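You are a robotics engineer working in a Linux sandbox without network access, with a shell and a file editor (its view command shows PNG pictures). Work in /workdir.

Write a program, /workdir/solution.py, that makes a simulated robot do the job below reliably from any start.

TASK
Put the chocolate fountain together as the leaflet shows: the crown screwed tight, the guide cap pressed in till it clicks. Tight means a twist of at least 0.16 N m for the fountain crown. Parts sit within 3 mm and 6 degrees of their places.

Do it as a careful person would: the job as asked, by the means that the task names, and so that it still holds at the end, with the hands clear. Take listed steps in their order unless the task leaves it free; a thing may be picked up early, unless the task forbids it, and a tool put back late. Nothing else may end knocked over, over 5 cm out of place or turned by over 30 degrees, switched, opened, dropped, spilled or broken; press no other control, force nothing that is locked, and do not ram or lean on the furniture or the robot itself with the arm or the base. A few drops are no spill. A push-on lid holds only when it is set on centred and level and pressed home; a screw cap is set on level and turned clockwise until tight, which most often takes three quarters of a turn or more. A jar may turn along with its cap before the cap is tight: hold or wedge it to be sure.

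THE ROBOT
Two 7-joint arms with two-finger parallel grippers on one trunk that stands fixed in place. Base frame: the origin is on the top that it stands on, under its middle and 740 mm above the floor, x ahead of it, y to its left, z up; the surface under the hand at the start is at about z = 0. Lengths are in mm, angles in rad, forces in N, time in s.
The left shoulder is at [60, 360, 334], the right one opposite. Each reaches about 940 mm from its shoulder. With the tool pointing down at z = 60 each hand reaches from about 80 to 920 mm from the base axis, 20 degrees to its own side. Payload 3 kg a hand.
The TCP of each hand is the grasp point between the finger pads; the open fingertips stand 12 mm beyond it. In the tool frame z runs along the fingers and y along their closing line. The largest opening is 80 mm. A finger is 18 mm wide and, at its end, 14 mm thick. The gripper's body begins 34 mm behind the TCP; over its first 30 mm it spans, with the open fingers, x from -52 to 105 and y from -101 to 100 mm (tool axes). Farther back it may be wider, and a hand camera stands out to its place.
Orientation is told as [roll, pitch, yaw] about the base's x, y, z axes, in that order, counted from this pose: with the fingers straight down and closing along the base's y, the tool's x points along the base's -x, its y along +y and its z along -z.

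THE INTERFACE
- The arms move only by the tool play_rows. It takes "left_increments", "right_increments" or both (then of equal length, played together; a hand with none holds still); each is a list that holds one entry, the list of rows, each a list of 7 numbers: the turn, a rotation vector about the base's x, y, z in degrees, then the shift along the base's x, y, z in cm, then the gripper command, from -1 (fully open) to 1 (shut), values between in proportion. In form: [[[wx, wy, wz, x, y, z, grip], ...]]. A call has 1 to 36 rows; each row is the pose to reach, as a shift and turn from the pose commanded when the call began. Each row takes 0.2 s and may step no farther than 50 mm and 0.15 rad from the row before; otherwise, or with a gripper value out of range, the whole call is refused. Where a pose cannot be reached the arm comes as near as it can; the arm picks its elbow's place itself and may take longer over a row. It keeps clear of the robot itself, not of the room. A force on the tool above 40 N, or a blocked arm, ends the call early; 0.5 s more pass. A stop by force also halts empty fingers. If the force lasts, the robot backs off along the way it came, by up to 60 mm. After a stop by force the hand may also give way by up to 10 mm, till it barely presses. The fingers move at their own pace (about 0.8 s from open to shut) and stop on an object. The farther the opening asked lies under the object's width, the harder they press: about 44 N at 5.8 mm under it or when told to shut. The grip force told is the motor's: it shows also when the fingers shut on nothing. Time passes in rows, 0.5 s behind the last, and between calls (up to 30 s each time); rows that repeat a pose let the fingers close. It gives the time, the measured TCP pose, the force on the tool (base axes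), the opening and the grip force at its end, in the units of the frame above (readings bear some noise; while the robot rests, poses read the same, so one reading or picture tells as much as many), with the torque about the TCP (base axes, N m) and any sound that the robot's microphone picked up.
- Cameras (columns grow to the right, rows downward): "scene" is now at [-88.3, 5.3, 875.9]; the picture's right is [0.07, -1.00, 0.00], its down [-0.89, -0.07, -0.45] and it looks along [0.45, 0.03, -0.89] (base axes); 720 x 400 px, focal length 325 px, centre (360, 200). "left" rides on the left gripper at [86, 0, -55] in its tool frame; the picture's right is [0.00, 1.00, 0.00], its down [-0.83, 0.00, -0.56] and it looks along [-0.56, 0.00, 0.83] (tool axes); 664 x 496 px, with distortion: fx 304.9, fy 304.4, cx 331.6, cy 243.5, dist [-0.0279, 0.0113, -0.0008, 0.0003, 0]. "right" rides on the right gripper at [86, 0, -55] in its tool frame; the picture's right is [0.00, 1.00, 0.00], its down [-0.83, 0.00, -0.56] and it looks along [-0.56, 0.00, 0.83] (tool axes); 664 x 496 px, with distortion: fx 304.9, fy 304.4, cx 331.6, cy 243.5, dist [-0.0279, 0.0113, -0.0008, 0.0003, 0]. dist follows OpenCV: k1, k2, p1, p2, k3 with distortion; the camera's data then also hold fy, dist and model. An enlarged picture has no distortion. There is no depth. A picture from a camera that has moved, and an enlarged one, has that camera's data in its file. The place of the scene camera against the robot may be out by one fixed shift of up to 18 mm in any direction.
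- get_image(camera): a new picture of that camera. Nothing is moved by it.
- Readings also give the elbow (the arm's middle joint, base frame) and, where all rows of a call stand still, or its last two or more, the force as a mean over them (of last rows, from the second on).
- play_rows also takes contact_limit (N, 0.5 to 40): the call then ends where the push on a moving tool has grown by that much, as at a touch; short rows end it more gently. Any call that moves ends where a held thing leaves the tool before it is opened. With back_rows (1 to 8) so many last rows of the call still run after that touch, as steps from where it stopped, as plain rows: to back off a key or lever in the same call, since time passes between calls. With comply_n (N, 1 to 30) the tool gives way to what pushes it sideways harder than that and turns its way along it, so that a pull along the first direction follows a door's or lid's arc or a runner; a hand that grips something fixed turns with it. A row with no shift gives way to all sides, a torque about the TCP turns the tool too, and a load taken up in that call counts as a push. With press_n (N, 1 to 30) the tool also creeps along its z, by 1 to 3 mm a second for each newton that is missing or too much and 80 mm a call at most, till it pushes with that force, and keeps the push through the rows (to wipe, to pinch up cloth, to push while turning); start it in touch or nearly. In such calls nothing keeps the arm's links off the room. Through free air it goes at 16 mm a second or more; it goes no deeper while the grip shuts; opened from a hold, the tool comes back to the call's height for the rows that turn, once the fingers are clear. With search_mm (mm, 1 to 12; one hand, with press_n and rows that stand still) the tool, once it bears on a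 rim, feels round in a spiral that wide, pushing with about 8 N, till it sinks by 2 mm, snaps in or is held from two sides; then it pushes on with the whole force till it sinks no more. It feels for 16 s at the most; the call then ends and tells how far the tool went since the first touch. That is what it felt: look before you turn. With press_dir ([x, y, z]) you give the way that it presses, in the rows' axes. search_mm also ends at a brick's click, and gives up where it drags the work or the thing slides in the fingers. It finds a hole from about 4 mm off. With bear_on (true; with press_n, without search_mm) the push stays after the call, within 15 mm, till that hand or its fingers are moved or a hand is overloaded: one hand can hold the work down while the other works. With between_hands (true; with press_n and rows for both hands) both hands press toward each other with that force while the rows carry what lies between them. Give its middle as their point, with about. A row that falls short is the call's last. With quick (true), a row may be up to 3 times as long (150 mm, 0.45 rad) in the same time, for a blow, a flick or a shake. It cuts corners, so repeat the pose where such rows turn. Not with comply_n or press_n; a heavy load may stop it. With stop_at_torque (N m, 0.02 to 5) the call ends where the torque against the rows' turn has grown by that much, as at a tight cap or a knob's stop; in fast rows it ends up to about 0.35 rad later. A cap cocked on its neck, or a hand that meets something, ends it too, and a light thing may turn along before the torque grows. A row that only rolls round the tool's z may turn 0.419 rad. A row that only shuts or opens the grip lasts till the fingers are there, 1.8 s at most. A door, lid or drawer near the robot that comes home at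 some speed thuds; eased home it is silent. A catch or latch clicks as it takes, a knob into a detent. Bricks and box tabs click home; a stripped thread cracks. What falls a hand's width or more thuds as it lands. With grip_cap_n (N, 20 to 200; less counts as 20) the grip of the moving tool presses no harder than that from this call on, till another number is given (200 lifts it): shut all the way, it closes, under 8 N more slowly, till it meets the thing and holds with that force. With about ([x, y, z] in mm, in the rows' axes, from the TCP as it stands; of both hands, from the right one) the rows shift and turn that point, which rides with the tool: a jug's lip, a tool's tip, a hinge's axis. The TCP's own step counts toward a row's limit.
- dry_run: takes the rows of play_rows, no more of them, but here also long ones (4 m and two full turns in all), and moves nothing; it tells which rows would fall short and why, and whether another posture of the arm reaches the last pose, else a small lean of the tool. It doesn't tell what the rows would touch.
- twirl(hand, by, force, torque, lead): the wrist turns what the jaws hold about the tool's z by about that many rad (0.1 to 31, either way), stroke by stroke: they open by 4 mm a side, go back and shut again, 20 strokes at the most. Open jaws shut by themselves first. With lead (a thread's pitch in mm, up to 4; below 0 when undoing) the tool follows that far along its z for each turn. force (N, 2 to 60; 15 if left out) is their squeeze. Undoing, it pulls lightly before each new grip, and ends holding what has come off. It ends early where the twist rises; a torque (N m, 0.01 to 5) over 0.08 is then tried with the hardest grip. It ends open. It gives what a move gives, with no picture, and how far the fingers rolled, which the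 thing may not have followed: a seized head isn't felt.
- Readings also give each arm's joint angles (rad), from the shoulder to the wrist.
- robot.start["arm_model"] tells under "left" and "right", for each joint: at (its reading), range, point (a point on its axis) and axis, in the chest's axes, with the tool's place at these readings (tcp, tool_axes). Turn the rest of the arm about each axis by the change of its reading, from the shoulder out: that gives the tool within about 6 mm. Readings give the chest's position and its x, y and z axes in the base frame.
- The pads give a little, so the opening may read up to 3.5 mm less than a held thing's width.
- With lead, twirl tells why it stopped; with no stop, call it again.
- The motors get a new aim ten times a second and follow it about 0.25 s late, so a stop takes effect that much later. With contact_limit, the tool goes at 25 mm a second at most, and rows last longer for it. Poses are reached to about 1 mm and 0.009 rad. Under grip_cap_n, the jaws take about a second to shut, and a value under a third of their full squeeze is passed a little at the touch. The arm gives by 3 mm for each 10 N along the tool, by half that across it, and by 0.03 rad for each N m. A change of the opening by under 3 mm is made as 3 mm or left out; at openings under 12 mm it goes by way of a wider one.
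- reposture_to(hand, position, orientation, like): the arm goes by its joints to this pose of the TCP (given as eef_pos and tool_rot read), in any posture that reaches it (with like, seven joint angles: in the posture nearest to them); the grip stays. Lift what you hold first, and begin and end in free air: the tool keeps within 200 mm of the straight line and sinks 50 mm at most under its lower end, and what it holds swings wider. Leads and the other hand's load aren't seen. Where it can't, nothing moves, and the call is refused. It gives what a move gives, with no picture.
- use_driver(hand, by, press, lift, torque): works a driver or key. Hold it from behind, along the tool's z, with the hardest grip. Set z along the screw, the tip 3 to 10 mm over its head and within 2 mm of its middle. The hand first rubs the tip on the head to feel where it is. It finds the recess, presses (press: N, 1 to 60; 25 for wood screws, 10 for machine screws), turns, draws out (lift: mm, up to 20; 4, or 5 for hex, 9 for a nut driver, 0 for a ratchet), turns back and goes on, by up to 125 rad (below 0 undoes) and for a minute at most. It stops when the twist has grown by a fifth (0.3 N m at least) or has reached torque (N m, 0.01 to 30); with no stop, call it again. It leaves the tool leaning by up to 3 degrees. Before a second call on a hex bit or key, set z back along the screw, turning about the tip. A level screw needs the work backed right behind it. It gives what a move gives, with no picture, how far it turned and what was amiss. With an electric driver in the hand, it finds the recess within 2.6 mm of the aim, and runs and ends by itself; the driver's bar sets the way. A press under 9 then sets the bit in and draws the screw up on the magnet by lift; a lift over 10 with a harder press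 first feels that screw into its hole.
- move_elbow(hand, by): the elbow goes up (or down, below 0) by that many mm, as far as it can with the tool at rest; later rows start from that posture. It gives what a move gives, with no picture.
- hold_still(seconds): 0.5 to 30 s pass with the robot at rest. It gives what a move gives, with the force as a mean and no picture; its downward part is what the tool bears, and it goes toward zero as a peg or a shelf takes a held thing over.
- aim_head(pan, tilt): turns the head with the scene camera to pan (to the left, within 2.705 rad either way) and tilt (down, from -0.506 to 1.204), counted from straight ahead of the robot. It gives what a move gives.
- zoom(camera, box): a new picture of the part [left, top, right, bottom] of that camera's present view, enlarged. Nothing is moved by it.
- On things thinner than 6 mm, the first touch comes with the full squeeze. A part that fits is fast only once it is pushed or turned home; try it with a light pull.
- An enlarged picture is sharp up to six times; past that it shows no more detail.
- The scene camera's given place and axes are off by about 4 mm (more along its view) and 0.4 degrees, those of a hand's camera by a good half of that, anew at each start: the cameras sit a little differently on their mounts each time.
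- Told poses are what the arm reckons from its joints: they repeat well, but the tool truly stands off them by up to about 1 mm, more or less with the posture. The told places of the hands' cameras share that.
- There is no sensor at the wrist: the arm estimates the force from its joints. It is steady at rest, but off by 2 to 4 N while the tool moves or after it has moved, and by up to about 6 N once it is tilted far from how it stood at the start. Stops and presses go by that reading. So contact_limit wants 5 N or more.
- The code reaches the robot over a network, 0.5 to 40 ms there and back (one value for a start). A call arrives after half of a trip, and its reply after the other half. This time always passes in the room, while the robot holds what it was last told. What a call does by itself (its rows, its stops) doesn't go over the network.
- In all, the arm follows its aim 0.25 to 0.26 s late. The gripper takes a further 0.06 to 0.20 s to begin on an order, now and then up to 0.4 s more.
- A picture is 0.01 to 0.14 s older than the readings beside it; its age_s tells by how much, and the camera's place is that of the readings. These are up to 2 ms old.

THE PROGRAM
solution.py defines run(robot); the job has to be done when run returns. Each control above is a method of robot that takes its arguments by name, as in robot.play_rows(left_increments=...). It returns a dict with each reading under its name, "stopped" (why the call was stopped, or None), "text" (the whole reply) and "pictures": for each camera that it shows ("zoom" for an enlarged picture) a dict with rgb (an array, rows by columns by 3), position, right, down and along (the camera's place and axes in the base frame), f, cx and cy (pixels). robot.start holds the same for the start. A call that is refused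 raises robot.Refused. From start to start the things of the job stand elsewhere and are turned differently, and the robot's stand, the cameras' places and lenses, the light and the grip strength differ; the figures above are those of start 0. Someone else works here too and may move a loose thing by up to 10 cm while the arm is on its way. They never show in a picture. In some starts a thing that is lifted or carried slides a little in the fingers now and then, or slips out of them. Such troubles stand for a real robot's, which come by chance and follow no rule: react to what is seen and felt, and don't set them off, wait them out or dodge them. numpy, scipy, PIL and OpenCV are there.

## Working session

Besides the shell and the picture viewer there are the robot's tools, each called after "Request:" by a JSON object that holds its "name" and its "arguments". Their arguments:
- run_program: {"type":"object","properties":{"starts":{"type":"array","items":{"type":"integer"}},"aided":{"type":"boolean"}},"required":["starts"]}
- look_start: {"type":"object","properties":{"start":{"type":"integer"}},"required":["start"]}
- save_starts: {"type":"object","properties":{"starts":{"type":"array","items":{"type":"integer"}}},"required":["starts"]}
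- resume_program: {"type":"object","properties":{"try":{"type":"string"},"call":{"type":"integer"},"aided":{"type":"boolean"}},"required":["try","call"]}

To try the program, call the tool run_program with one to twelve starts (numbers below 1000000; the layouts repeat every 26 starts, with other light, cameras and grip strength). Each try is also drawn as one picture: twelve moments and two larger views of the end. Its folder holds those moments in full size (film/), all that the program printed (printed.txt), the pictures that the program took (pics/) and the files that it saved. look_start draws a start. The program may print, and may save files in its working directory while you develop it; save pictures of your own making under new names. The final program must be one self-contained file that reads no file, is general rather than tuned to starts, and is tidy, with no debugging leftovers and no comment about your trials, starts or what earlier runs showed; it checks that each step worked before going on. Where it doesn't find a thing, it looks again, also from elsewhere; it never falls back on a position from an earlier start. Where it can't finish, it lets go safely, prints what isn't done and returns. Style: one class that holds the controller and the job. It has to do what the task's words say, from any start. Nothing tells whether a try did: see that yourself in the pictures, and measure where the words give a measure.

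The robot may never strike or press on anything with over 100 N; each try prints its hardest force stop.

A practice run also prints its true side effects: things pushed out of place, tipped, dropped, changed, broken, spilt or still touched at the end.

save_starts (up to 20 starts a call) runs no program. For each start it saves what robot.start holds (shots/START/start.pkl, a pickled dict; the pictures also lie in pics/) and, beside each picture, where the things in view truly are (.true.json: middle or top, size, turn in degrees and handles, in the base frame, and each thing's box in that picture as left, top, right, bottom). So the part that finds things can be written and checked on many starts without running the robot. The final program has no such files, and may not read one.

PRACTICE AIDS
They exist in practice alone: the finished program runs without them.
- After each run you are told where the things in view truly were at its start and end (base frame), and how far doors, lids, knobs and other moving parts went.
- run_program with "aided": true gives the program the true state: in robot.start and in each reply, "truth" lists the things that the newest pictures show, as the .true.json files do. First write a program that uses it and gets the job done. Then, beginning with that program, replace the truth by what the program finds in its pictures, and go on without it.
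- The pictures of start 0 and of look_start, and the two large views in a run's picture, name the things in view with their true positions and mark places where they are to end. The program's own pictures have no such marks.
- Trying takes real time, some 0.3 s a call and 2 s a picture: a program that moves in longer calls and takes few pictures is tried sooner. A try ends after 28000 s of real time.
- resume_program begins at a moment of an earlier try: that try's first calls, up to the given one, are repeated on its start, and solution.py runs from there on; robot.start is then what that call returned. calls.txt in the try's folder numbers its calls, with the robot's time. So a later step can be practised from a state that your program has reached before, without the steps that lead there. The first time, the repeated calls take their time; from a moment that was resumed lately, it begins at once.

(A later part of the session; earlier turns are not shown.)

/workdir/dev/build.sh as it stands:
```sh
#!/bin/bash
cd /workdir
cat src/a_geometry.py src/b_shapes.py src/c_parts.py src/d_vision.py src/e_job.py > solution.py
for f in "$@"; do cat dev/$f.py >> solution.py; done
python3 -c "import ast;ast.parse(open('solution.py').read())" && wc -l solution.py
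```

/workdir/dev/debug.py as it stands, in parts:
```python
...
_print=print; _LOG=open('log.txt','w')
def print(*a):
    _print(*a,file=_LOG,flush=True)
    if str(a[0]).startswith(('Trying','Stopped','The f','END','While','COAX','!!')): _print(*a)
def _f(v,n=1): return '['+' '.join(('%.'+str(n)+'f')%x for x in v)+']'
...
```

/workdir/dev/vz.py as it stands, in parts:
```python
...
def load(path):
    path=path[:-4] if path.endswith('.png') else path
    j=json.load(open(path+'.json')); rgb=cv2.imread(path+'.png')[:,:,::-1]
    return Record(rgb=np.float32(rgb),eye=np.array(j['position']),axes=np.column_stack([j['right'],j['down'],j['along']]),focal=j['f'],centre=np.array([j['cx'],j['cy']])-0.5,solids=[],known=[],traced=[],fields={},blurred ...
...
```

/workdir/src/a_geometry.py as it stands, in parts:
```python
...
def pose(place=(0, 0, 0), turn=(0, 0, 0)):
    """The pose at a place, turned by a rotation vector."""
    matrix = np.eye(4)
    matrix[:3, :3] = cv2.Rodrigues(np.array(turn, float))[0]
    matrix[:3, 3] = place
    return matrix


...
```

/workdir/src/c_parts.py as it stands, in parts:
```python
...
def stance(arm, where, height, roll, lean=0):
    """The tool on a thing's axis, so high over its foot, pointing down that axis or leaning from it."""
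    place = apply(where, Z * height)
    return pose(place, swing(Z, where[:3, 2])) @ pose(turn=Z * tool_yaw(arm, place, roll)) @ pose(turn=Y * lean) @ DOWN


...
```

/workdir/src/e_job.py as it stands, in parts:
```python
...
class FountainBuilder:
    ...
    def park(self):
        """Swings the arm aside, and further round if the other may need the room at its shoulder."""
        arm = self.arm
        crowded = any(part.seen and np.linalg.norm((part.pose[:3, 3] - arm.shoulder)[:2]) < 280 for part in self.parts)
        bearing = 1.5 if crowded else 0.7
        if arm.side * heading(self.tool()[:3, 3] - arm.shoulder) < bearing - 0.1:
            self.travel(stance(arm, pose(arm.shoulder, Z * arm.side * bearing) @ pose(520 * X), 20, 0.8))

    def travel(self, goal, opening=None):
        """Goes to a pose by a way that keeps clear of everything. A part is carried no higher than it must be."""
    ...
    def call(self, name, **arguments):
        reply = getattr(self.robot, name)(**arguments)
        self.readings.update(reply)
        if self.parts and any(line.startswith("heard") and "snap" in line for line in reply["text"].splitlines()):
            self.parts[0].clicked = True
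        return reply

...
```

```bash
cd /workdir; cat > dev/x7.py <<'E'

# scratch: posture reset
class Post(FountainBuilder):
    def q(s,tag):
        h=s.arm.name; _print(tag,h,'t%.1f'%s.readings['time'],'q',_f(s.readings[h+'_joint angles'],2),'elbow',_f(s.readings[h+'_elbow'],0),'tcp',_f(s.readings[h+'_eef_pos'],0))
    def repost(s,like):
        h=s.arm.name
        try:
            r=s.call('reposture_to',hand=h,position=list(s.readings[h+'_eef_pos']),orientation=list(s.readings[h+'_tool_rot']),like=like); _print([l for l in r['text'].split('\n') if not l.startswith(('left_','right_','chest','head','time'))],r['stopped'])
        except s.robot.Refused as e: _print('refused',e)
        s.q('repost')
    def run(s):
        for s.arm in s.arms: s.park(); s.q('park')
        s.travel(stance(s.arm,pose((450,-200,0)),330,0.5)); s.q('at')
        s.repost([-2.3,-0.3,2.5,2.4,0.4,0.6,-1.0])
        for p in ((560,-60,0),(400,-250,0),(560,-60,0)):
            s.travel(stance(s.arm,pose(p),330,0.5)); s.q('at')
        s.call('move_elbow',hand=s.arm.name,by=200); s.q('elbow')
        s.park(); s.q('park')
        s.repost([-0.7,0,0,2.1,0,1.1,0])
        s.travel(stance(s.arm,pose((560,-60,0)),330,0.5)); s.q('at')
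        s.call('move_elbow',hand=s.arm.name,by=200); s.q('elbow')
        s.travel(stance(s.arm,pose((560,-60,0)),330,0.5)); s.q('at')
def run(robot): Post(robot).run()
E
dev/build.sh debug x7
```

```text
1427 solution.py
```

Request:
{"name": "run_program", "arguments": {"starts": [84], "aided": true}}

```text
start 84: the program ran to its end; ended at 40 s after 13 calls; force stops 0; side effects: none; picture: runs/033_start84/film.png
truly, at the start (base frame, mm): fountain base middle [504.0, -29.0, 55.0], turned 89.0 degrees; drive coupling middle [621.0, -73.0, 25.0], turned -68.0 degrees; white auger middle [441.0, -228.0, 77.0], turned 89.0 degrees; riser tube middle [498.0, -214.0, 86.0], turned -97.0 degrees; large tier middle [453.0, 329.0, 30.0], turned 13.0 degrees; black spacer middle [384.0, -28.0, 22.0], turned -80.0 degrees; middle tier middle [441.0, 137.0, 30.0], turned 89.0 degrees; black spacer middle [592.0, -380.0, 22.0], turned 70.0 degrees; small tier middle [646.0, 188.0, 30.0], turned -89.0 degrees; fountain crown middle [557.0, 173.0, 25.0], turned -28.0 degrees; guide cap middle [559.0, 316.0, 27.0], turned 89.0 degrees; fountain board middle [514.0, -29.0, 12.0], turned 89.0 degrees; fountain leaflet middle [194.0, -25.0, 133.0], turned 83.0 degrees
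truly, at the end (base frame, mm): fountain base middle [504.0, -29.0, 55.0], turned 89.0 degrees; drive coupling middle [621.0, -73.0, 25.0], turned -68.0 degrees; white auger middle [441.0, -228.0, 77.0], turned 89.0 degrees; riser tube middle [498.0, -214.0, 86.0], turned -97.0 degrees; large tier middle [453.0, 329.0, 30.0], turned 13.0 degrees; black spacer middle [384.0, -28.0, 22.0], turned -80.0 degrees; middle tier middle [441.0, 137.0, 30.0], turned 89.0 degrees; black spacer middle [592.0, -380.0, 22.0], turned 70.0 degrees; small tier middle [646.0, 188.0, 30.0], turned -89.0 degrees; fountain crown middle [557.0, 173.0, 25.0], turned -28.0 degrees; guide cap middle [559.0, 316.0, 27.0], turned 89.0 degrees; fountain board middle [514.0, -29.0, 12.0], turned 89.0 degrees; fountain leaflet middle [194.0, -25.0, 133.0], turned 83.0 degrees
park left t3.0 q [-0.37 -0.10 -0.32 2.13 -0.04 1.11 0.04] elbow [92 400 656] tcp [458 695 354]
park right t7.2 q [-0.24 -0.11 -0.45 2.13 -0.05 1.11 0.05] elbow [90 -404 656] tcp [458 -695 354]
at right t11.1 q [0.32 -0.38 0.07 2.48 0.04 1.04 -0.31] elbow [18 -368 658] tcp [449 -200 330]
[] None
repost right t16.2 q [-1.94 0.53 2.40 2.46 -0.38 1.11 0.04] elbow [74 -479 638] tcp [449 -200 330]
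at right t18.3 q [-1.72 -0.17 2.22 1.94 0.15 1.10 -0.39] elbow [141 -268 637] tcp [561 -60 330]
at right t20.9 q [-2.07 0.77 2.46 2.62 -0.49 1.21 0.13] elbow [22 -538 605] tcp [400 -250 330]
at right t23.4 q [-1.67 -0.18 2.16 1.94 0.17 1.11 -0.40] elbow [139 -265 637] tcp [560 -60 330]
elbow right t24.3 q [-1.67 -0.18 2.16 1.94 0.17 1.11 -0.40] elbow [139 -265 637] tcp [560 -60 331]
park right t29.1 q [-2.49 0.35 1.89 2.11 -0.36 1.17 0.28] elbow [41 -473 640] tcp [458 -695 354]
[] None
repost right t32.9 q [-0.70 -0.09 0.00 2.12 -0.00 1.12 0.01] elbow [100 -394 656] tcp [458 -695 353]
at right t37.6 q [-0.00 0.13 0.56 1.94 -0.07 1.09 -0.24] elbow [169 -316 639] tcp [560 -60 330]
elbow right t38.5 q [-0.00 0.12 0.56 1.94 -0.07 1.09 -0.24] elbow [168 -316 639] tcp [560 -60 330]
at right t39.9 q [0.00 0.13 0.56 1.94 -0.08 1.10 -0.23] elbow [170 -316 639] tcp [560 -60 330]
```

```bash
cd /workdir; grep -n "set aside" runs/032_start84/log.txt; awk '/lean 2.00/{f=1} f' runs/032_start84/log.txt | grep -v "reaches\|^stock" | cut -c1-330 | head -60
```

```text
21:!! set aside #36 drive coupling lean 0.50
101:!! set aside #190 spacer lean 2.00
grasp right cost 23.6 tool tilt 0.51 roll -0.5 lean 2.00 room 12 strain 0.0 elbow [284.1, -393.0, 570.0] q [-0.4 0.6 0.9 2.1 -0.7 0.7 -1.2]
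!! set aside #190 spacer lean 2.00
hold #191 t352 spacer [592.4 -131.3 68.8] tilt 89.8 yaw 17.0 m[0.93]  ERR [0.5 -0.7 -0.2] tilt 90.0
    in hand [19.9 0.1 1.7] was [20.2 -0.1 0.8] axis [-52.1 0.4] gap 36.3
   #194 {'contact_limit': 7} pos [562.2, -271.2, 41.9] F [1.0, 0.7, 1.4] T [0.08, 0.22, 0.22] gap 36.3 touch []
   #195 {'contact_limit': 7} pos [561.1, -271.2, 41.7] F [2.1, 0.3, 1.6] T [0.14, 0.33, 0.3] gap 36.3 touch []
release #195 at -104.9 over seat tilt 1.40 F [2.1, 0.3, 1.6]
inspect #205 t374 spacer [560.1 -284.5 30.9] tilt 89.8 yaw -15.8 m[0.95]  ERR [-0.2 -0.8 -0.0] tilt 90.0
!! examine True at [563 -275 31] -> #209 t382 spacer [560.1 -284.4 30.9] tilt 89.9 yaw -15.7 m[0.96]  ERR [-0.2 -0.7 -0.0] tilt 90.0
grasp right cost 8.1 tool tilt 0.82 roll -0.3 lean 0.75 room 25 strain 0.0 elbow [203.0, -267.9, 613.1] q [-2.3 -0.3 2.5 2.4 0.4 0.6 -2.0]
!! #213 stopped in row 9 (right hand): the arm was blocked (forearm on something outside); the commanded pose is now the measured one
   #213 {'contact_limit': 7} pos [566.7, -268.3, 42.5] F [1.0, 1.2, 0.7] T [-0.21, -0.12, -0.01] gap 56.1 stopped in row 9 (right hand): the arm was blocked (forearm on something outside); the commanded pose is now the measured one []
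!! #214 stopped in row 3 (right hand): the arm was blocked (forearm on something outside); the commanded pose is now the measured one
   #214 {'contact_limit': 7} pos [567.9, -268.8, 41.1] F [0.6, 1.1, 0.2] T [-0.24, -0.13, 0.09] gap 56.1 stopped in row 3 (right hand): the arm was blocked (forearm on something outside); the commanded pose is now the measured one []
Trying again: the hand met something on its way to the spacer.
inspect #222 t411 spacer [560.2 -284.6 31.1] tilt 89.8 yaw -15.8 m[0.96]  ERR [-0.0 -0.9 0.2] tilt 90.0
!! examine True at [563 -275 31] -> #226 t419 spacer [560.3 -284.3 31.1] tilt 89.9 yaw -15.8 m[0.93]  ERR [-0.0 -0.7 0.1] tilt 90.0
grasp right cost 8.1 tool tilt 0.82 roll -0.3 lean 0.75 room 25 strain 0.0 elbow [199.0, -246.0, 607.2] q [-2.1 -0.4 2.3 2.3 0.5 0.6 -2.0]
!! #230 stopped in row 6 (right hand): the arm was blocked (forearm on something outside); the commanded pose is now the measured one
   #230 {'contact_limit': 7} pos [567.0, -267.5, 59.5] F [0.8, 3.0, 1.4] T [-0.39, -0.09, 0.07] gap 56.1 stopped in row 6 (right hand): the arm was blocked (forearm on something outside); the commanded pose is now the measured one []
!! #231 stopped in row 3 (right hand): the arm was blocked (forearm on something outside); the commanded pose is now the measured one
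   #231 {'contact_limit': 7} pos [568.3, -268.2, 58.1] F [0.7, 2.8, 1.3] T [-0.36, -0.1, 0.08] gap 56.1 stopped in row 3 (right hand): the arm was blocked (forearm on something outside); the commanded pose is now the measured one []
Trying again: the hand met something on its way to the spacer.
inspect #239 t450 spacer [560.1 -284.4 31.2] tilt 89.8 yaw -15.8 m[0.95]  ERR [-0.1 -0.8 0.2] tilt 90.0
!! examine True at [563 -275 31] -> #243 t458 spacer [560.3 -284.1 30.8] tilt 90.0 yaw -15.7 m[0.95]  ERR [0.0 -0.5 -0.2] tilt 90.0
grasp right cost 8.1 tool tilt 0.82 roll -0.3 lean 0.75 room 25 strain 0.0 elbow [190.0, -206.9, 592.0] q [-1.9 -0.5 2.1 2.3 0.7 0.7 -2.2]
!! #247 stopped in row 4 (right hand): the arm was blocked (forearm on something outside); the commanded pose is now the measured one
   #247 {'contact_limit': 7} pos [567.4, -267.2, 70.9] F [0.6, 1.1, 1.9] T [-0.03, -0.21, -0.09] gap 56.1 stopped in row 4 (right hand): the arm was blocked (forearm on something outside); the commanded pose is now the measured one []
!! #248 stopped in row 3 (right hand): the arm was blocked (forearm on something outside); the commanded pose is now the measured one
   #248 {'contact_limit': 7} pos [568.5, -267.4, 68.6] F [1.3, 1.2, 2.0] T [-0.07, -0.14, -0.2] gap 56.1 stopped in row 3 (right hand): the arm was blocked (forearm on something outside); the commanded pose is now the measured one []
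!! #249 stopped in row 3 (right hand): the arm was blocked (forearm on something outside); the commanded pose is now the measured one
   #249 {'contact_limit': 7} pos [571.9, -267.0, 67.0] F [0.4, 1.6, 2.1] T [-0.09, -0.1, -0.1] gap 56.1 stopped in row 3 (right hand): the arm was blocked (forearm on something outside); the commanded pose is now the measured one []
Trying again: the hand met something on its way to the spacer.
inspect #257 t486 spacer [560.3 -284.4 30.9] tilt 89.8 yaw -15.8 m[0.96]  ERR [0.0 -0.8 -0.0] tilt 90.0
!! examine True at [563 -275 31] -> #261 t494 spacer [560.4 -284.1 30.9] tilt 89.9 yaw -15.7 m[0.95]  ERR [0.1 -0.5 -0.0] tilt 90.0
grasp right cost 8.1 tool tilt 0.82 roll -0.3 lean 0.75 room 25 strain 0.0 elbow [177.9, -155.9, 559.9] q [-1.8 -0.7 2.0 2.3 0.9 0.8 -2.3]
   LOW ELBOW #264 right [153.8, -51.0, 383.0] [564.5, -267.6, 77.7]
!! #264 stopped in row 11 (right hand): the arm was blocked (forearm on something outside); the commanded pose is now the measured one
   #264 {} pos [564.5, -267.6, 77.7] F [0.8, 2.3, -0.6] T [-0.18, -0.11, 0.0] gap 56.1 stopped in row 11 (right hand): the arm was blocked (forearm on something outside); the commanded pose is now the measured one []
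Trying again: the right hand did not get there (stopped in row 11 (right hand): the arm was blocked (forearm on something outside); the commanded pose is now the measured one).
   LOW ELBOW #265 right [153.8, -51.0, 383.0] [564.4, -267.5, 77.8]
inspect #272 t523 spacer [560.2 -284.2 31.2] tilt 89.8 yaw -15.7 m[0.96]  ERR [-0.1 -0.6 0.2] tilt 90.0
!! examine True at [563 -275 31] -> #276 t531 spacer [560.3 -284.0 31.1] tilt 90.0 yaw -15.7 m[0.95]  ERR [0.0 -0.4 0.1] tilt 90.0
grasp right cost 8.1 tool tilt 0.82 roll -0.3 lean 0.75 room 25 strain 0.0 elbow [161.0, -101.0, 505.0] q [-1.6 -0.9 1.8 2.3 1.2 1.0 -2.4]
   LOW ELBOW #279 right [133.9, -45.0, 379.1] [564.2, -263.6, 85.8]
!! #279 stopped in row 9 (right hand): the arm was blocked (upper arm on something outside); the commanded pose is now the measured one
   #279 {} pos [564.2, -263.6, 85.8] F [-0.4, 1.7, -0.2] T [-0.24, -0.11, 0.17] gap 56.1 stopped in row 9 (right hand): the arm was blocked (upper arm on something outside); the commanded pose is now the measured one []
Trying again: the right hand did not get there (stopped in row 9 (right hand): the arm was blocked (upper arm on something outside); the commanded pose is now the measured one).
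   LOW ELBOW #280 right [134.1, -45.0, 377.9] [564.2, -263.6, 85.8]
inspect #287 t561 spacer [560.4 -284.3 31.0] tilt 89.8 yaw -15.7 m[0.95]  ERR [0.1 -0.7 0.1] tilt 90.0
!! examine True at [563 -275 31] -> #291 t569 spacer [560.5 -284.1 30.9] tilt 89.9 yaw -15.7 m[0.95]  ERR [0.2 -0.5 -0.1] tilt 90.0
grasp right cost 8.1 tool tilt 0.82 roll -0.3 lean 0.75 room 25 strain 0.0 elbow [154.9, -78.1, 469.1] q [-1.6 -1.1 1.8 2.3 1.3 1.1 -2.5]
   LOW ELBOW #294 right [119.1, -40.0, 358.9] [563.8, -267.0, 92.5]
!! #294 stopped in row 8 (right hand): the arm was blocked (upper arm on something outside); the commanded pose is now the measured one
   #294 {} pos [563.8, -267.0, 92.5] F [1.1, 0.9, 0.7] T [0.02, -0.07, 0.05] gap 56.1 stopped in row 8 (right hand): the arm was blocked (upper arm on something outside); the commanded pose is now the measured one []
Trying again: the right hand did not get there (stopped in row 8 (right hand): the arm was blocked (upper arm on something outside); the commanded pose is now the measured one).
   LOW ELBOW #295 right [119.1, -40.0, 358.9] [563.7, -266.7, 92.4]
   LOW ELBOW #301 right [152.0, -52.0, 393.2] [564.3, -273.9, 92.4]
inspect #302 t594 spacer [560.4 -284.4 31.1] tilt 89.8 yaw -15.7 m[0.95]  ERR [0.1 -0.7 0.1] tilt 90.0
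   LOW ELBOW #303 right [146.1, -51.1, 397.1] [563.4, -275.0, 123.1]
```

```bash
cd /workdir; cut -c1-260 runs/032_start66/log.txt | grep -v reaches | head -50; cat runs/032_start66/printed.txt | tail -5
```

```text
stock #8 base[396 -16] coup[350 -130] auge[212 -116] tube[67 -169] larg[605 313] spac[284 -338] midd[470 149] spac[197 -351] smal[593 -39] crow[636 127] cap[575 77] real 95
inspect #10 t38 base [399.1 -18.7 12.5] tilt 0.0 yaw 44.6 m[0.96]  ERR [-0.9 -0.7 0.5] tilt 0.0 TOP [] yaw -0.4
inspect #12 t43 base [400.1 -17.4 12.3] tilt 0.0 yaw 44.9 m[0.95]  ERR [0.1 0.6 0.3] tilt 0.0 TOP [] yaw -0.1
inspect #14 t48 base [398.5 -16.3 12.3] tilt 0.0 yaw 45.3 m[0.94]  ERR [-1.5 1.7 0.3] tilt 0.0 TOP [] yaw 0.3
lens error right [-0.23 -1.23 -0.36]
stock #16 base[399 -18] coup[350 -131] auge[212 -116] tube[67 -169] larg[605 313] spac[284 -338] midd[469 145] spac[197 -351] smal[591 -41] crow[636 127] cap[575 77]? real 208
inspect #18 t59 base [398.8 -17.4 12.3] tilt 0.0 yaw 45.1 m[0.96]  ERR [-1.2 0.6 0.3] tilt 0.0 TOP [] yaw 0.1
stock #20 base[399 -17] coup[350 -129] auge[214 -116] tube[67 -169] larg[605 313] spac[284 -338] midd[469 145] spac[197 -351] smal[591 -41] crow[636 127] cap[575 77]? real 243
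inspect #28 t81 base [400.8 -16.1 14.1] tilt 0.0 yaw 45.3 m[0.96]  ERR [0.8 1.9 2.1] tilt 0.0 TOP [] yaw 0.3
inspect #30 t86 base [400.0 -18.6 13.9] tilt 0.0 yaw 45.5 m[0.95]  ERR [0.0 -0.6 1.9] tilt 0.0 TOP [] yaw 0.5
inspect #32 t92 base [397.3 -17.5 13.9] tilt 0.0 yaw 44.8 m[0.92]  ERR [-2.7 0.5 1.9] tilt 0.0 TOP [] yaw -0.2
lens error left [-1.69 0.87 -1.96]
inspect #34 t97 coupling [350.5 -129.5 9.0] tilt 0.1 yaw 10.2 m[0.00]  ERR [-0.5 1.6 -9.0] tilt 0.0 yaw -32.8
Trying again: the drive coupling is not where it was.
stock #38 base[399 -17] coup[353 -130] auge[216 -116] tube[67 -169] larg[605 313] spac[290 -337] midd[469 145] spac[197 -351] smal[594 -38] crow[636 127] cap[575 77]? real 375
inspect #49 t112 coupling [353.1 -130.4 9.7] tilt 0.1 yaw -9.8 m[0.00]  ERR [41.1 -60.4 -8.3] tilt 0.0 yaw 32.2
Trying again: the drive coupling is not where it was.
stock #53 base[399 -17] coup[318 -70]T31 auge[216 -116] tube[67 -169] larg[605 313] spac[290 -338] midd[469 145] spac[197 -351] smal[593 -38] crow[636 127] cap[575 77]? real 436
inspect #55 t130 coupling [317.9 -69.8 6.2] tilt 31.2 yaw -2.5 m[0.00]  ERR [2.3 0.2 -12.8] tilt 0.0 yaw 39.5
Trying again: the drive coupling is not where it was.
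stock #59 base[399 -17] coup[314 -69] auge[217 -116] tube[67 -169] larg[605 313] spac[291 -339] midd[469 145] spac[197 -351] smal[595 -38] crow[636 127] cap[575 77]? real 492
inspect #61 t145 coupling [311.7 -70.0 11.2] tilt 0.0 yaw -41.4 m[0.77]  ERR [-0.3 -0.0 -6.8] tilt 0.0 yaw 0.6
grasp left cost 112.4 tool tilt 0.00 roll 0.0 lean 0.00 room 0 strain 0.0 elbow [159.9, 270.0, 632.0] q [0.4 0.2 0.5 2.5 -0.2 0.5 -0.5]
Trying again: no hand can get at the drive coupling.
stock #65 base[399 -17] coup[314 -70] auge[217 -116] tube[67 -169] larg[605 313] spac[291 -339] midd[469 145] spac[197 -351] smal[595 -38] crow[636 127] cap[575 77]? real 545
inspect #67 t160 coupling [311.8 -69.2 11.9] tilt 0.0 yaw -40.9 m[0.88]  ERR [-0.2 0.8 -6.1] tilt 0.0 yaw 1.1
grasp left cost 112.4 tool tilt 0.00 roll -0.6 lean 0.00 room 0 strain 0.0 elbow [159.0, 270.9, 631.9] q [0.4 0.2 0.6 2.5 -0.2 0.5 -0.4]
Trying again: no hand can get at the drive coupling.
stock #71 base[399 -17] coup[313 -69] auge[217 -116] tube[67 -169] larg[605 313] spac[291 -339] midd[469 145] spac[197 -351] smal[595 -38] crow[636 127] cap[575 77]? real 593
inspect #73 t177 coupling [313.4 -69.5 9.7] tilt 0.1 yaw -43.7 m[0.00]  ERR [1.4 0.5 -8.3] tilt 0.0 yaw -1.7
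Trying again: the drive coupling is not where it was.
stock #77 base[399 -17] coup[313 -70] auge[217 -117] tube[67 -169] larg[605 313] spac[291 -340] midd[469 145] spac[197 -351] smal[595 -39] crow[636 127] cap[575 77]? real 649
inspect #79 t193 coupling [311.7 -69.0 11.8] tilt 0.0 yaw -41.3 m[0.89]  ERR [-0.3 1.0 -6.2] tilt 0.0 yaw 0.7
grasp left cost 112.5 tool tilt 0.00 roll -0.6 lean 0.00 room 0 strain 0.0 elbow [116.9, 283.0, 646.0] q [0.2 0.1 0.9 2.7 -0.1 0.4 0.5]
Trying again: no hand can get at the drive coupling.
stock #83 base[399 -17] coup[314 -69] auge[217 -116] tube[67 -169] larg[605 313] spac[292 -339] midd[469 145] spac[197 -351] smal[595 -38] crow[636 127] cap[575 77]? real 696
inspect #85 t207 coupling [311.6 -69.2 11.5] tilt 0.0 yaw -41.4 m[0.85]  ERR [-0.4 0.8 -6.5] tilt 0.0 yaw 0.6
grasp left cost 112.4 tool tilt 0.00 roll -0.5 lean 0.00 room 0 strain 0.0 elbow [173.9, 280.0, 630.0] q [0.2 0.2 0.7 2.5 -0.3 0.5 -0.5]
Stopped: no hand can get at the drive coupling. Not done: drive coupling, auger, riser tube, large tier, spacer, middle tier, spacer, small tier, crown, guide cap
END #88 t218 real 752
Trying again: no hand can get at the drive coupling.
Trying again: the drive coupling is not where it was.
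Trying again: no hand can get at the drive coupling.
Stopped: no hand can get at the drive coupling. Not done: drive coupling, auger, riser tube, large tier, spacer, middle tier, spacer, small tier, crown, guide cap
END #88 t218 real 752
```

```bash
cd /workdir; ls runs/032_start66/pics | grep png | tr '\n' ' '; python3 - <<'E'
from PIL import Image
import json,glob
fs=['034','049','055','061','073','036']
ims=[]
for f in fs:
    g=glob.glob(f'runs/032_start66/pics/{f}_*.png')
    if g:
        ims.append(Image.open(g[0]).resize((440,330))); j=json.load(open(g[0][:-3]+'json')); print(f,j['position'],j['along'])
W=Image.new('RGB',(1320,660))
for i,m in enumerate(ims): W.paste(m,(440*(i%3),330*(i//3)))
W.save('tmp/m.png')
E
```

```text
000_left.png 000_right.png 000_scene.png 005_scene.png 006_zoom.png 007_zoom.png 009_zoom.png 010_zoom.png 013_zoom.png 016_zoom.png 018_zoom.png 022_zoom.png 024_zoom.png 027_zoom.png 038_zoom.png 040_zoom.png 043_zoom.png 046_zoom.png 051_zoom.png 063_zoom.png 068_zoom.png 071_zoom.png 076_zoom.png 079_zoom.png 084_zoom.png 086_zoom.png 091_zoom.png 094_zoom.png 098_zoom.png 101_zoom.png 105_zoom.png 108_zoom.png 
```

View /workdir/tmp/m.png

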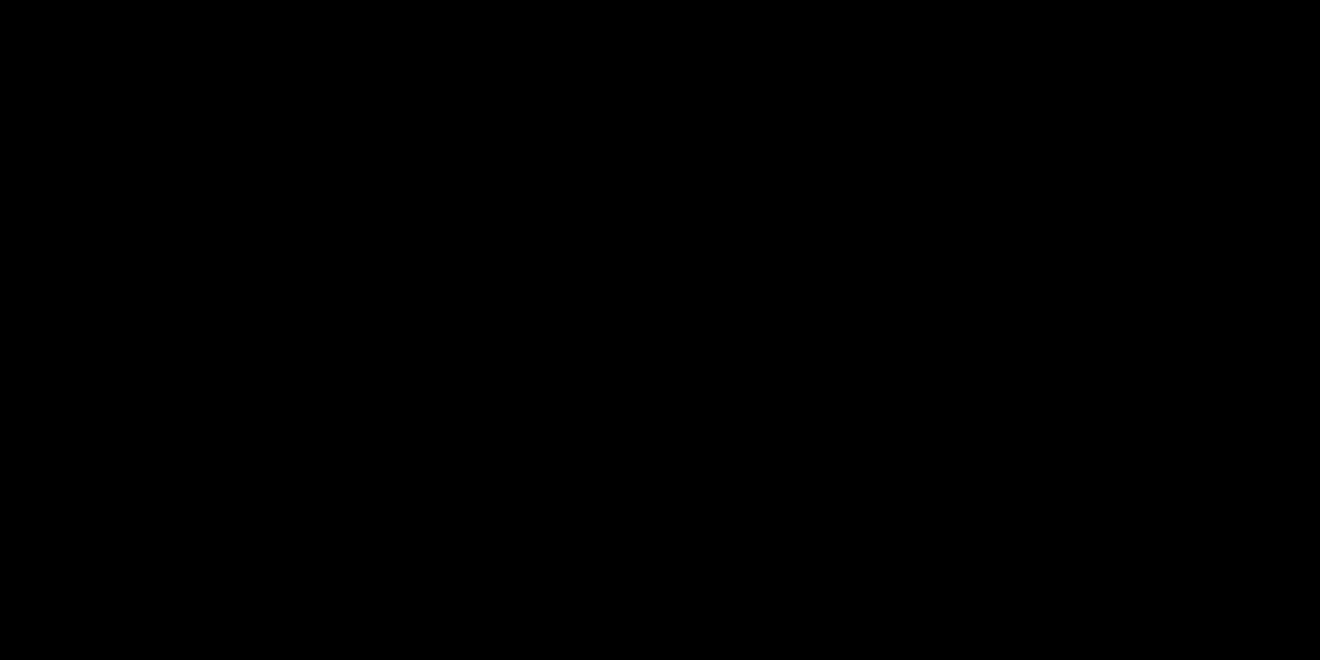

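```bash
cd /workdir; cat dev/vz.py; python3 - <<'E'
from PIL import Image
import json,glob
calls=[l.split() for l in open('runs/032_start66/calls.txt')]
z=[int(c[0]) for c in calls if c[3]=='zoom']; P=sorted(glob.glob('runs/032_start66/pics/*_zoom.png')); print(z,len(z),len(P))
W=Image.new('RGB',(1320,660))
for i,f in enumerate(['027','038','040','043','046','051']):
    g=f'runs/032_start66/pics/{f}_zoom.png'; W.paste(Image.open(g).resize((440,330)),(440*(i%3),330*(i//3))); j=json.load(open(g[:-3]+'json')); print(f,j['position'],j['along'])
W.save('tmp/m.png')
E
```

```text
import json,glob,sys,time
exec(open('/workdir/src/a_geometry.py').read()+open('/workdir/src/b_shapes.py').read()+open('/workdir/src/c_parts.py').read()+open('/workdir/src/d_vision.py').read())
def load(path):
    path=path[:-4] if path.endswith('.png') else path
    j=json.load(open(path+'.json')); rgb=cv2.imread(path+'.png')[:,:,::-1]
    return Record(rgb=np.float32(rgb),eye=np.array(j['position']),axes=np.column_stack([j['right'],j['down'],j['along']]),focal=j['f'],centre=np.array([j['cx'],j['cy']])-0.5,solids=[],known=[],traced=[],fields={},blurred={},path=path)
def truth(s):
    T={}
    for f in glob.glob(f'/workdir/shots/{s%26}/pics/*.true.json'):
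        j=json.load(open(f)); L=j if isinstance(j,list) else j['things']
        for t in L: T[(t['name'],tuple(t['centre']))]=t
    return list(T.values())
NAMES={'base':BASE,'coupling':COUPLING,'auger':AUGER,'tube':TUBE,'large':LARGE,'middle':MIDDLE,'small':SMALL,'spacer':SPACER,'crown':CROWN,'cap':CAP}
def draw(view,items,gamma=0.8,scale=1,n=300):
    im=np.ascontiguousarray((255*(view.rgb[:,:,::-1]/255)**gamma).astype(np.uint8))
    if scale!=1: im=cv2.resize(im,None,fx=scale,fy=scale,interpolation=cv2.INTER_CUBIC)
    for shape,where in items:
        o=outline(view,shape,where,n)
        for p,r in zip(o.pixels,o.rim): cv2.circle(im,tuple(int(x) for x in np.round(((p+0.5)*scale-0.5)*16)),12,(0,255,0) if r else (255,0,255),-1,cv2.LINE_AA,4)
    return im
def sheet(ims,cols,out='/workdir/tmp/s.png',scale=1):
    h=max(i.shape[0] for i in ims); w=max(i.shape[1] for i in ims)
    ims=[np.pad(i,((0,h-i.shape[0]),(0,w-i.shape[1]),(0,0))) for i in ims]
    while len(ims)%cols: ims.append(ims[0]*0)
    im=np.vstack([np.hstack(ims[r:r+cols]) for r in range(0,len(ims),cols)])
    cv2.imwrite(out,cv2.resize(im,None,fx=scale,fy=scale,interpolation=cv2.INTER_AREA) if scale!=1 else im)
def pic(run,call,err=None):
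    d='/workdir/runs/'+run; calls=[int(l.split()[0]) for l in open(d+'/calls.txt') if l.split()[-1]=='zoom']
    F=sorted(glob.glob(d+'/pics/*zoom.png'),key=lambda f:int(f.split('/')[-1].split('_')[0])); v=load(F[calls.index(call)])
    if err is not None: v.eye-=v.axes@np.linalg.inv(np.array([[0,1,0],[-0.83,0,-0.56],[-0.56,0,0.83]]).T)@err
    return v
STACK=[BASE]
for _s in STEPS: STACK.append(stacked(STACK[-1],_s[0],_s[3]))
[5, 6, 7, 8, 10, 12, 14, 16, 18, 20, 28, 30, 32, 34, 38, 49, 53, 55, 59, 61, 65, 67, 71, 73, 77, 79, 83, 85] 28 28
027 [293.4, -264.9, 364.3] [0.2228, 0.5215, -0.8236]
038 [312.4, -13.7, 231.7] [0.565, -0.0143, -0.8249]
040 [405.0, 70.2, 233.8] [-0.0296, -0.5588, -0.8288]
043 [484.9, -24.6, 233.0] [-0.5605, 0.0467, -0.8269]
046 [371.0, -45.0, 134.6] [-0.1344, -0.5455, -0.8273]
051 [222.9, -56.4, 364.1] [0.4925, -0.2832, -0.823]
```

View /workdir/tmp/m.png

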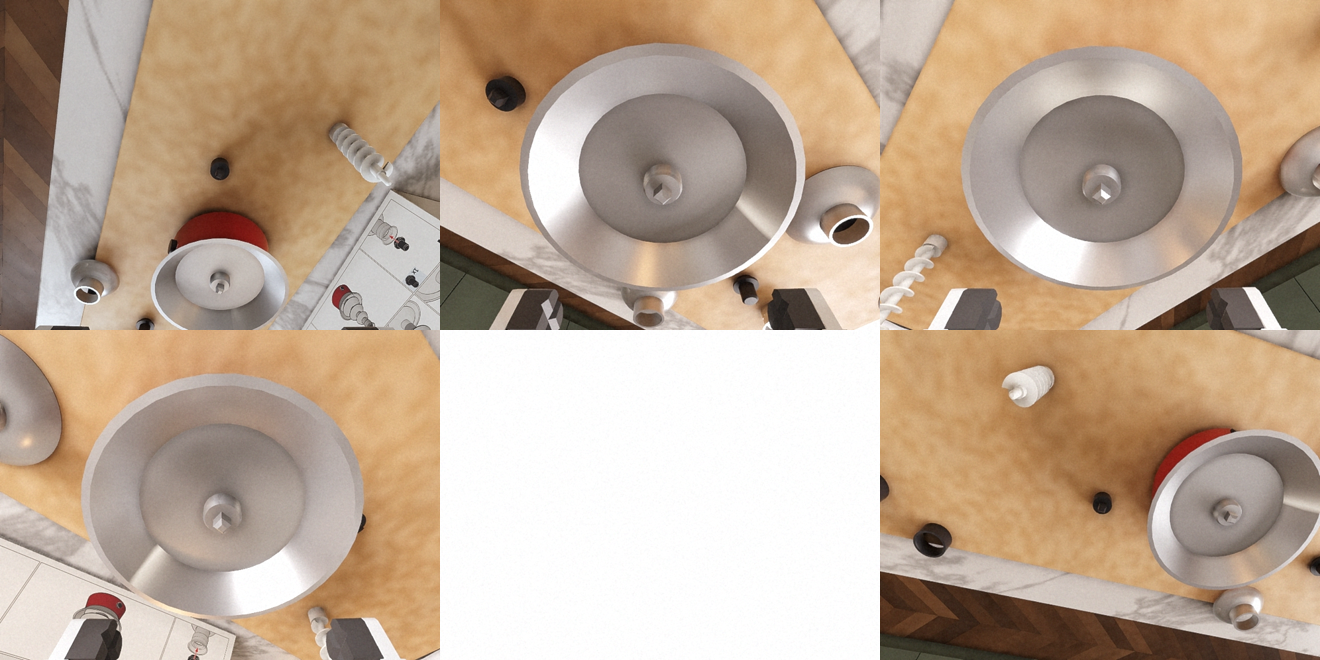

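```bash
cd /workdir; for r in runs/030_start{46,61,69} runs/032_start67 runs/024_start*; do echo == $r; grep -B4 -A3 "slipped" $r/log.txt 2>/dev/null | grep -v reaches | cut -c1-250; done | head -120
```

```text
== runs/030_start46
inspect #165 t322 middle tier [430.1 135.2 12.0] tilt 0.0 yaw 0.0 m[0.84]  ERR [0.1 0.2 -0.5] tilt 0.0
grasp right roll 0.5 lean 0.00 room 24 strain 0.0 elbow [268.0, -223.1, 544.9] q [0.4 0.6 0.5 1.9 -0.5 0.7 -0.0]
!! #170 stopped in row 5 (right hand): the held thing left the tool; the commanded pose is now the measured one
   #170 {} pos [430.1, 135.4, 262.9] F [0.3, -1.4, -0.9] T [0.08, 0.18, -0.31] gap 0.0 stopped in row 5 (right hand): the held thing left the tool; the commanded pose is now the measured one []
Trying again: the middle tier slipped out.
stock #174 foun[495 -30] midd[430 135] spac[599 -330] smal[608 161] crow[509 226] cap[574 299] real 1473
inspect #176 t340 middle tier [430.2 134.0 12.0] tilt 0.0 yaw 0.0 m[0.86]  ERR [0.2 -0.0 -0.5] tilt 0.0
grasp right roll 0.4 lean 0.00 room 23 strain 0.0 elbow [285.1, -237.1, 537.1] q [0.3 0.7 0.7 1.9 -0.6 0.7 -1.3]
== runs/030_start61
inspect #159 t304 spacer [489.9 -424.2 9.6] tilt 31.7 yaw -0.1 m[0.99]  ERR [-0.1 -0.4 0.1] tilt 32.0
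grasp right roll 2.1 lean 0.00 room 24 strain 0.7 elbow [214.1, -406.0, 619.0] q [-0.4 0.3 0.2 2.6 -0.2 0.3 0.4]
!! #164 stopped in row 18 (right hand): the held thing left the tool; the commanded pose is now the measured one
   #164 {} pos [457.7, -87.6, 259.8] F [0.9, -2.0, -0.5] T [-0.02, 0.28, -0.21] gap 0.0 stopped in row 18 (right hand): the held thing left the tool; the commanded pose is now the measured one []
Trying again: the spacer slipped out.
stock #168 foun[436 -46] spac[513 -194] smal[407 118] crow[544 249] cap[545 315] real 1563
inspect #170 t328 spacer [512.4 -192.9 11.6] tilt 0.0 yaw -0.0 m[0.96]  ERR [0.4 0.1 -0.4] tilt 180.0
grasp right roll -0.9 lean 0.00 room 33 strain 0.0 elbow [236.0, -332.1, 608.0] q [0.0 0.3 0.3 2.4 -0.2 0.4 -1.5]
--
inspect #243 t451 crown [543.4 249.9 11.6] tilt 0.0 yaw 0.0 m[0.90]  ERR [-1.6 -0.1 -0.4] tilt 0.0
grasp left roll 0.1 lean 0.00 room 25 strain 0.0 elbow [205.9, 215.2, 588.0] q [-2.1 -0.5 2.4 2.4 0.7 0.5 -1.1]
!! #248 stopped in row 7 (left hand): the held thing left the tool; the commanded pose is now the measured one
   #248 {} pos [532.8, 79.1, 183.6] F [0.4, -0.7, 0.1] T [-0.13, 0.01, 0.01] gap 0.0 stopped in row 7 (left hand): the held thing left the tool; the commanded pose is now the measured one []
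Trying again: the crown slipped out.
stock #252 foun[436 -46] crow[544 130] cap[546 315] real 2304
inspect #254 t469 crown [544.6 130.4 11.5] tilt 0.0 yaw 0.0 m[0.87]  ERR [-1.4 -0.6 -0.5] tilt 0.0
grasp left roll -0.9 lean 0.00 room 58 strain 0.0 elbow [194.0, 186.1, 575.9] q [-2.0 -0.5 2.5 2.2 0.6 0.6 -2.1]
== runs/030_start69
inspect #324 t585 cap [489.2 187.4 11.8] tilt 0.0 yaw 0.0 m[0.94]  ERR [-0.8 -0.6 -0.7] tilt 0.0
grasp left roll 0.6 lean 0.00 room 30 strain 0.0 elbow [220.0, 317.1, 615.0] q [0.2 0.3 0.2 2.5 -0.2 0.4 -0.1]
!! #328 stopped in row 5 (left hand): the held thing left the tool; the commanded pose is now the measured one
   #328 {} pos [488.8, 187.1, 74.0] F [0.2, -2.4, 0.4] T [0.4, -0.16, -0.13] gap 0.0 stopped in row 5 (left hand): the held thing left the tool; the commanded pose is now the measured one []
Trying again: the guide cap slipped out.
stock #332 foun[489 -17] cap[489 187] real 3120
inspect #334 t603 cap [487.7 187.2 11.4] tilt 0.0 yaw 0.0 m[0.96]  ERR [-1.3 -0.8 -1.1] tilt 0.0
grasp left roll -0.9 lean 0.00 room 65 strain 0.0 elbow [208.0, 308.0, 620.8] q [0.3 0.2 0.1 2.5 -0.1 0.4 -1.6]
== runs/032_start67
grasp right cost 0.0 tool tilt 0.00 roll 0.8 lean 0.00 room 46 strain 0.0 elbow [274.2, -143.1, 451.1] q [0.7 1.0 0.5 1.3 -0.5 1.0 0.2]
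!! #111 thud
   #111 {} pos [619.7, -14.3, 213.3] F [0.7, -1.1, 0.6] T [0.07, 0.24, -0.01] gap 79.8  ['heard: thud']
!! DROP #111 large tier row 8 from [609 19 178] base [636 -266]
Trying again: the large tier slipped out.
stock #115 foun[636 -266]T6 larg[623 -19] spac[474 -148] midd[392 132] spac[561 -416]T31 smal[624 72] crow[522 164] cap[565 296] real 911
inspect #117 t233 large tier [622.3 -19.9 11.9] tilt 0.0 yaw 0.0 m[0.88]  ERR [-0.7 1.1 -0.6] tilt 0.0
grasp right cost 0.0 tool tilt 0.00 roll 0.8 lean 0.00 room 27 strain 0.0 elbow [312.1, -280.9, 527.0] q [0.2 0.7 0.4 1.8 -0.4 0.8 0.2]
--
grasp right cost 0.0 tool tilt 0.00 roll 0.8 lean 0.00 room 127 strain 0.0 elbow [280.8, -152.1, 455.0] q [0.7 0.9 0.3 1.3 -0.3 0.9 0.1]
!! #340 thud
   #340 {} pos [637.9, -23.1, 185.5] F [-0.1, -0.3, -1.5] T [0.13, 0.14, -0.03] gap 80.0  ['heard: thud']
!! DROP #340 guide cap row 8 from [630 12 151] base [636 -266]
Trying again: the guide cap slipped out.
stock #344 foun[636 -266]T6 cap[625 18] real 3485
inspect #346 t593 cap [623.9 16.8 11.4] tilt 0.0 yaw 0.0 m[0.94]  ERR [-0.1 0.8 -1.1] tilt 0.0
grasp right cost 0.0 tool tilt 0.00 roll 0.8 lean 0.00 room 103 strain 0.0 elbow [303.0, -237.1, 514.0] q [0.4 0.7 0.2 1.7 -0.2 0.8 0.1]
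== runs/024_start0
== runs/024_start14
== runs/024_start15
== runs/024_start20
```

```bash
cd /workdir; ls runs/032_start84/film; grep "reaches" runs/032_start84/log.txt | sed -n '24,34p'; python3 -c "
from PIL import Image
import glob
for f in sorted(glob.glob('runs/032_start84/film/*')): print(f,Image.open(f).size)" | head -3
```

```text
00_0s.png
01_42s.png
02_69s.png
03_92s.png
04_124s.png
05_161s.png
06_202s.png
07_256s.png
08_324s.png
09_408s.png
10_508s.png
11_624s.png
   reaches right [579 -117 40] [-0.37 0.33 -0.87] roll -0.5 True
   reaches right [579 -125 31] [-0.19 0.44 -0.88] roll -0.8 True
   reaches right [579 -125 31] [-0.26 0.40 -0.88] roll -0.9 True
   reaches right [579 -125 31] [-0.32 0.36 -0.88] roll -1.1 True
   reaches right [562 -272 43] [0.16 0.54 -0.83] roll -0.3 True
   reaches right [566 -264 33] [-0.21 -0.76 -0.62] roll -0.3 True
   reaches right [566 -264 33] [-0.16 -0.59 -0.79] roll -0.3 True
   reaches right [564 -272 31] [0.47 0.09 -0.88] roll 0.8 True
   reaches right [565 -267 31] [-0.18 -0.71 -0.68] roll -0.3 True
   reaches right [563 -275 31] [-0.08 0.47 -0.88] roll -0.8 True
   reaches right [566 -266 30] [-0.18 -0.70 -0.69] roll -0.3 True
runs/032_start84/film/00_0s.png (640, 400)
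runs/032_start84/film/01_42s.png (640, 400)
runs/032_start84/film/02_69s.png (640, 400)
```

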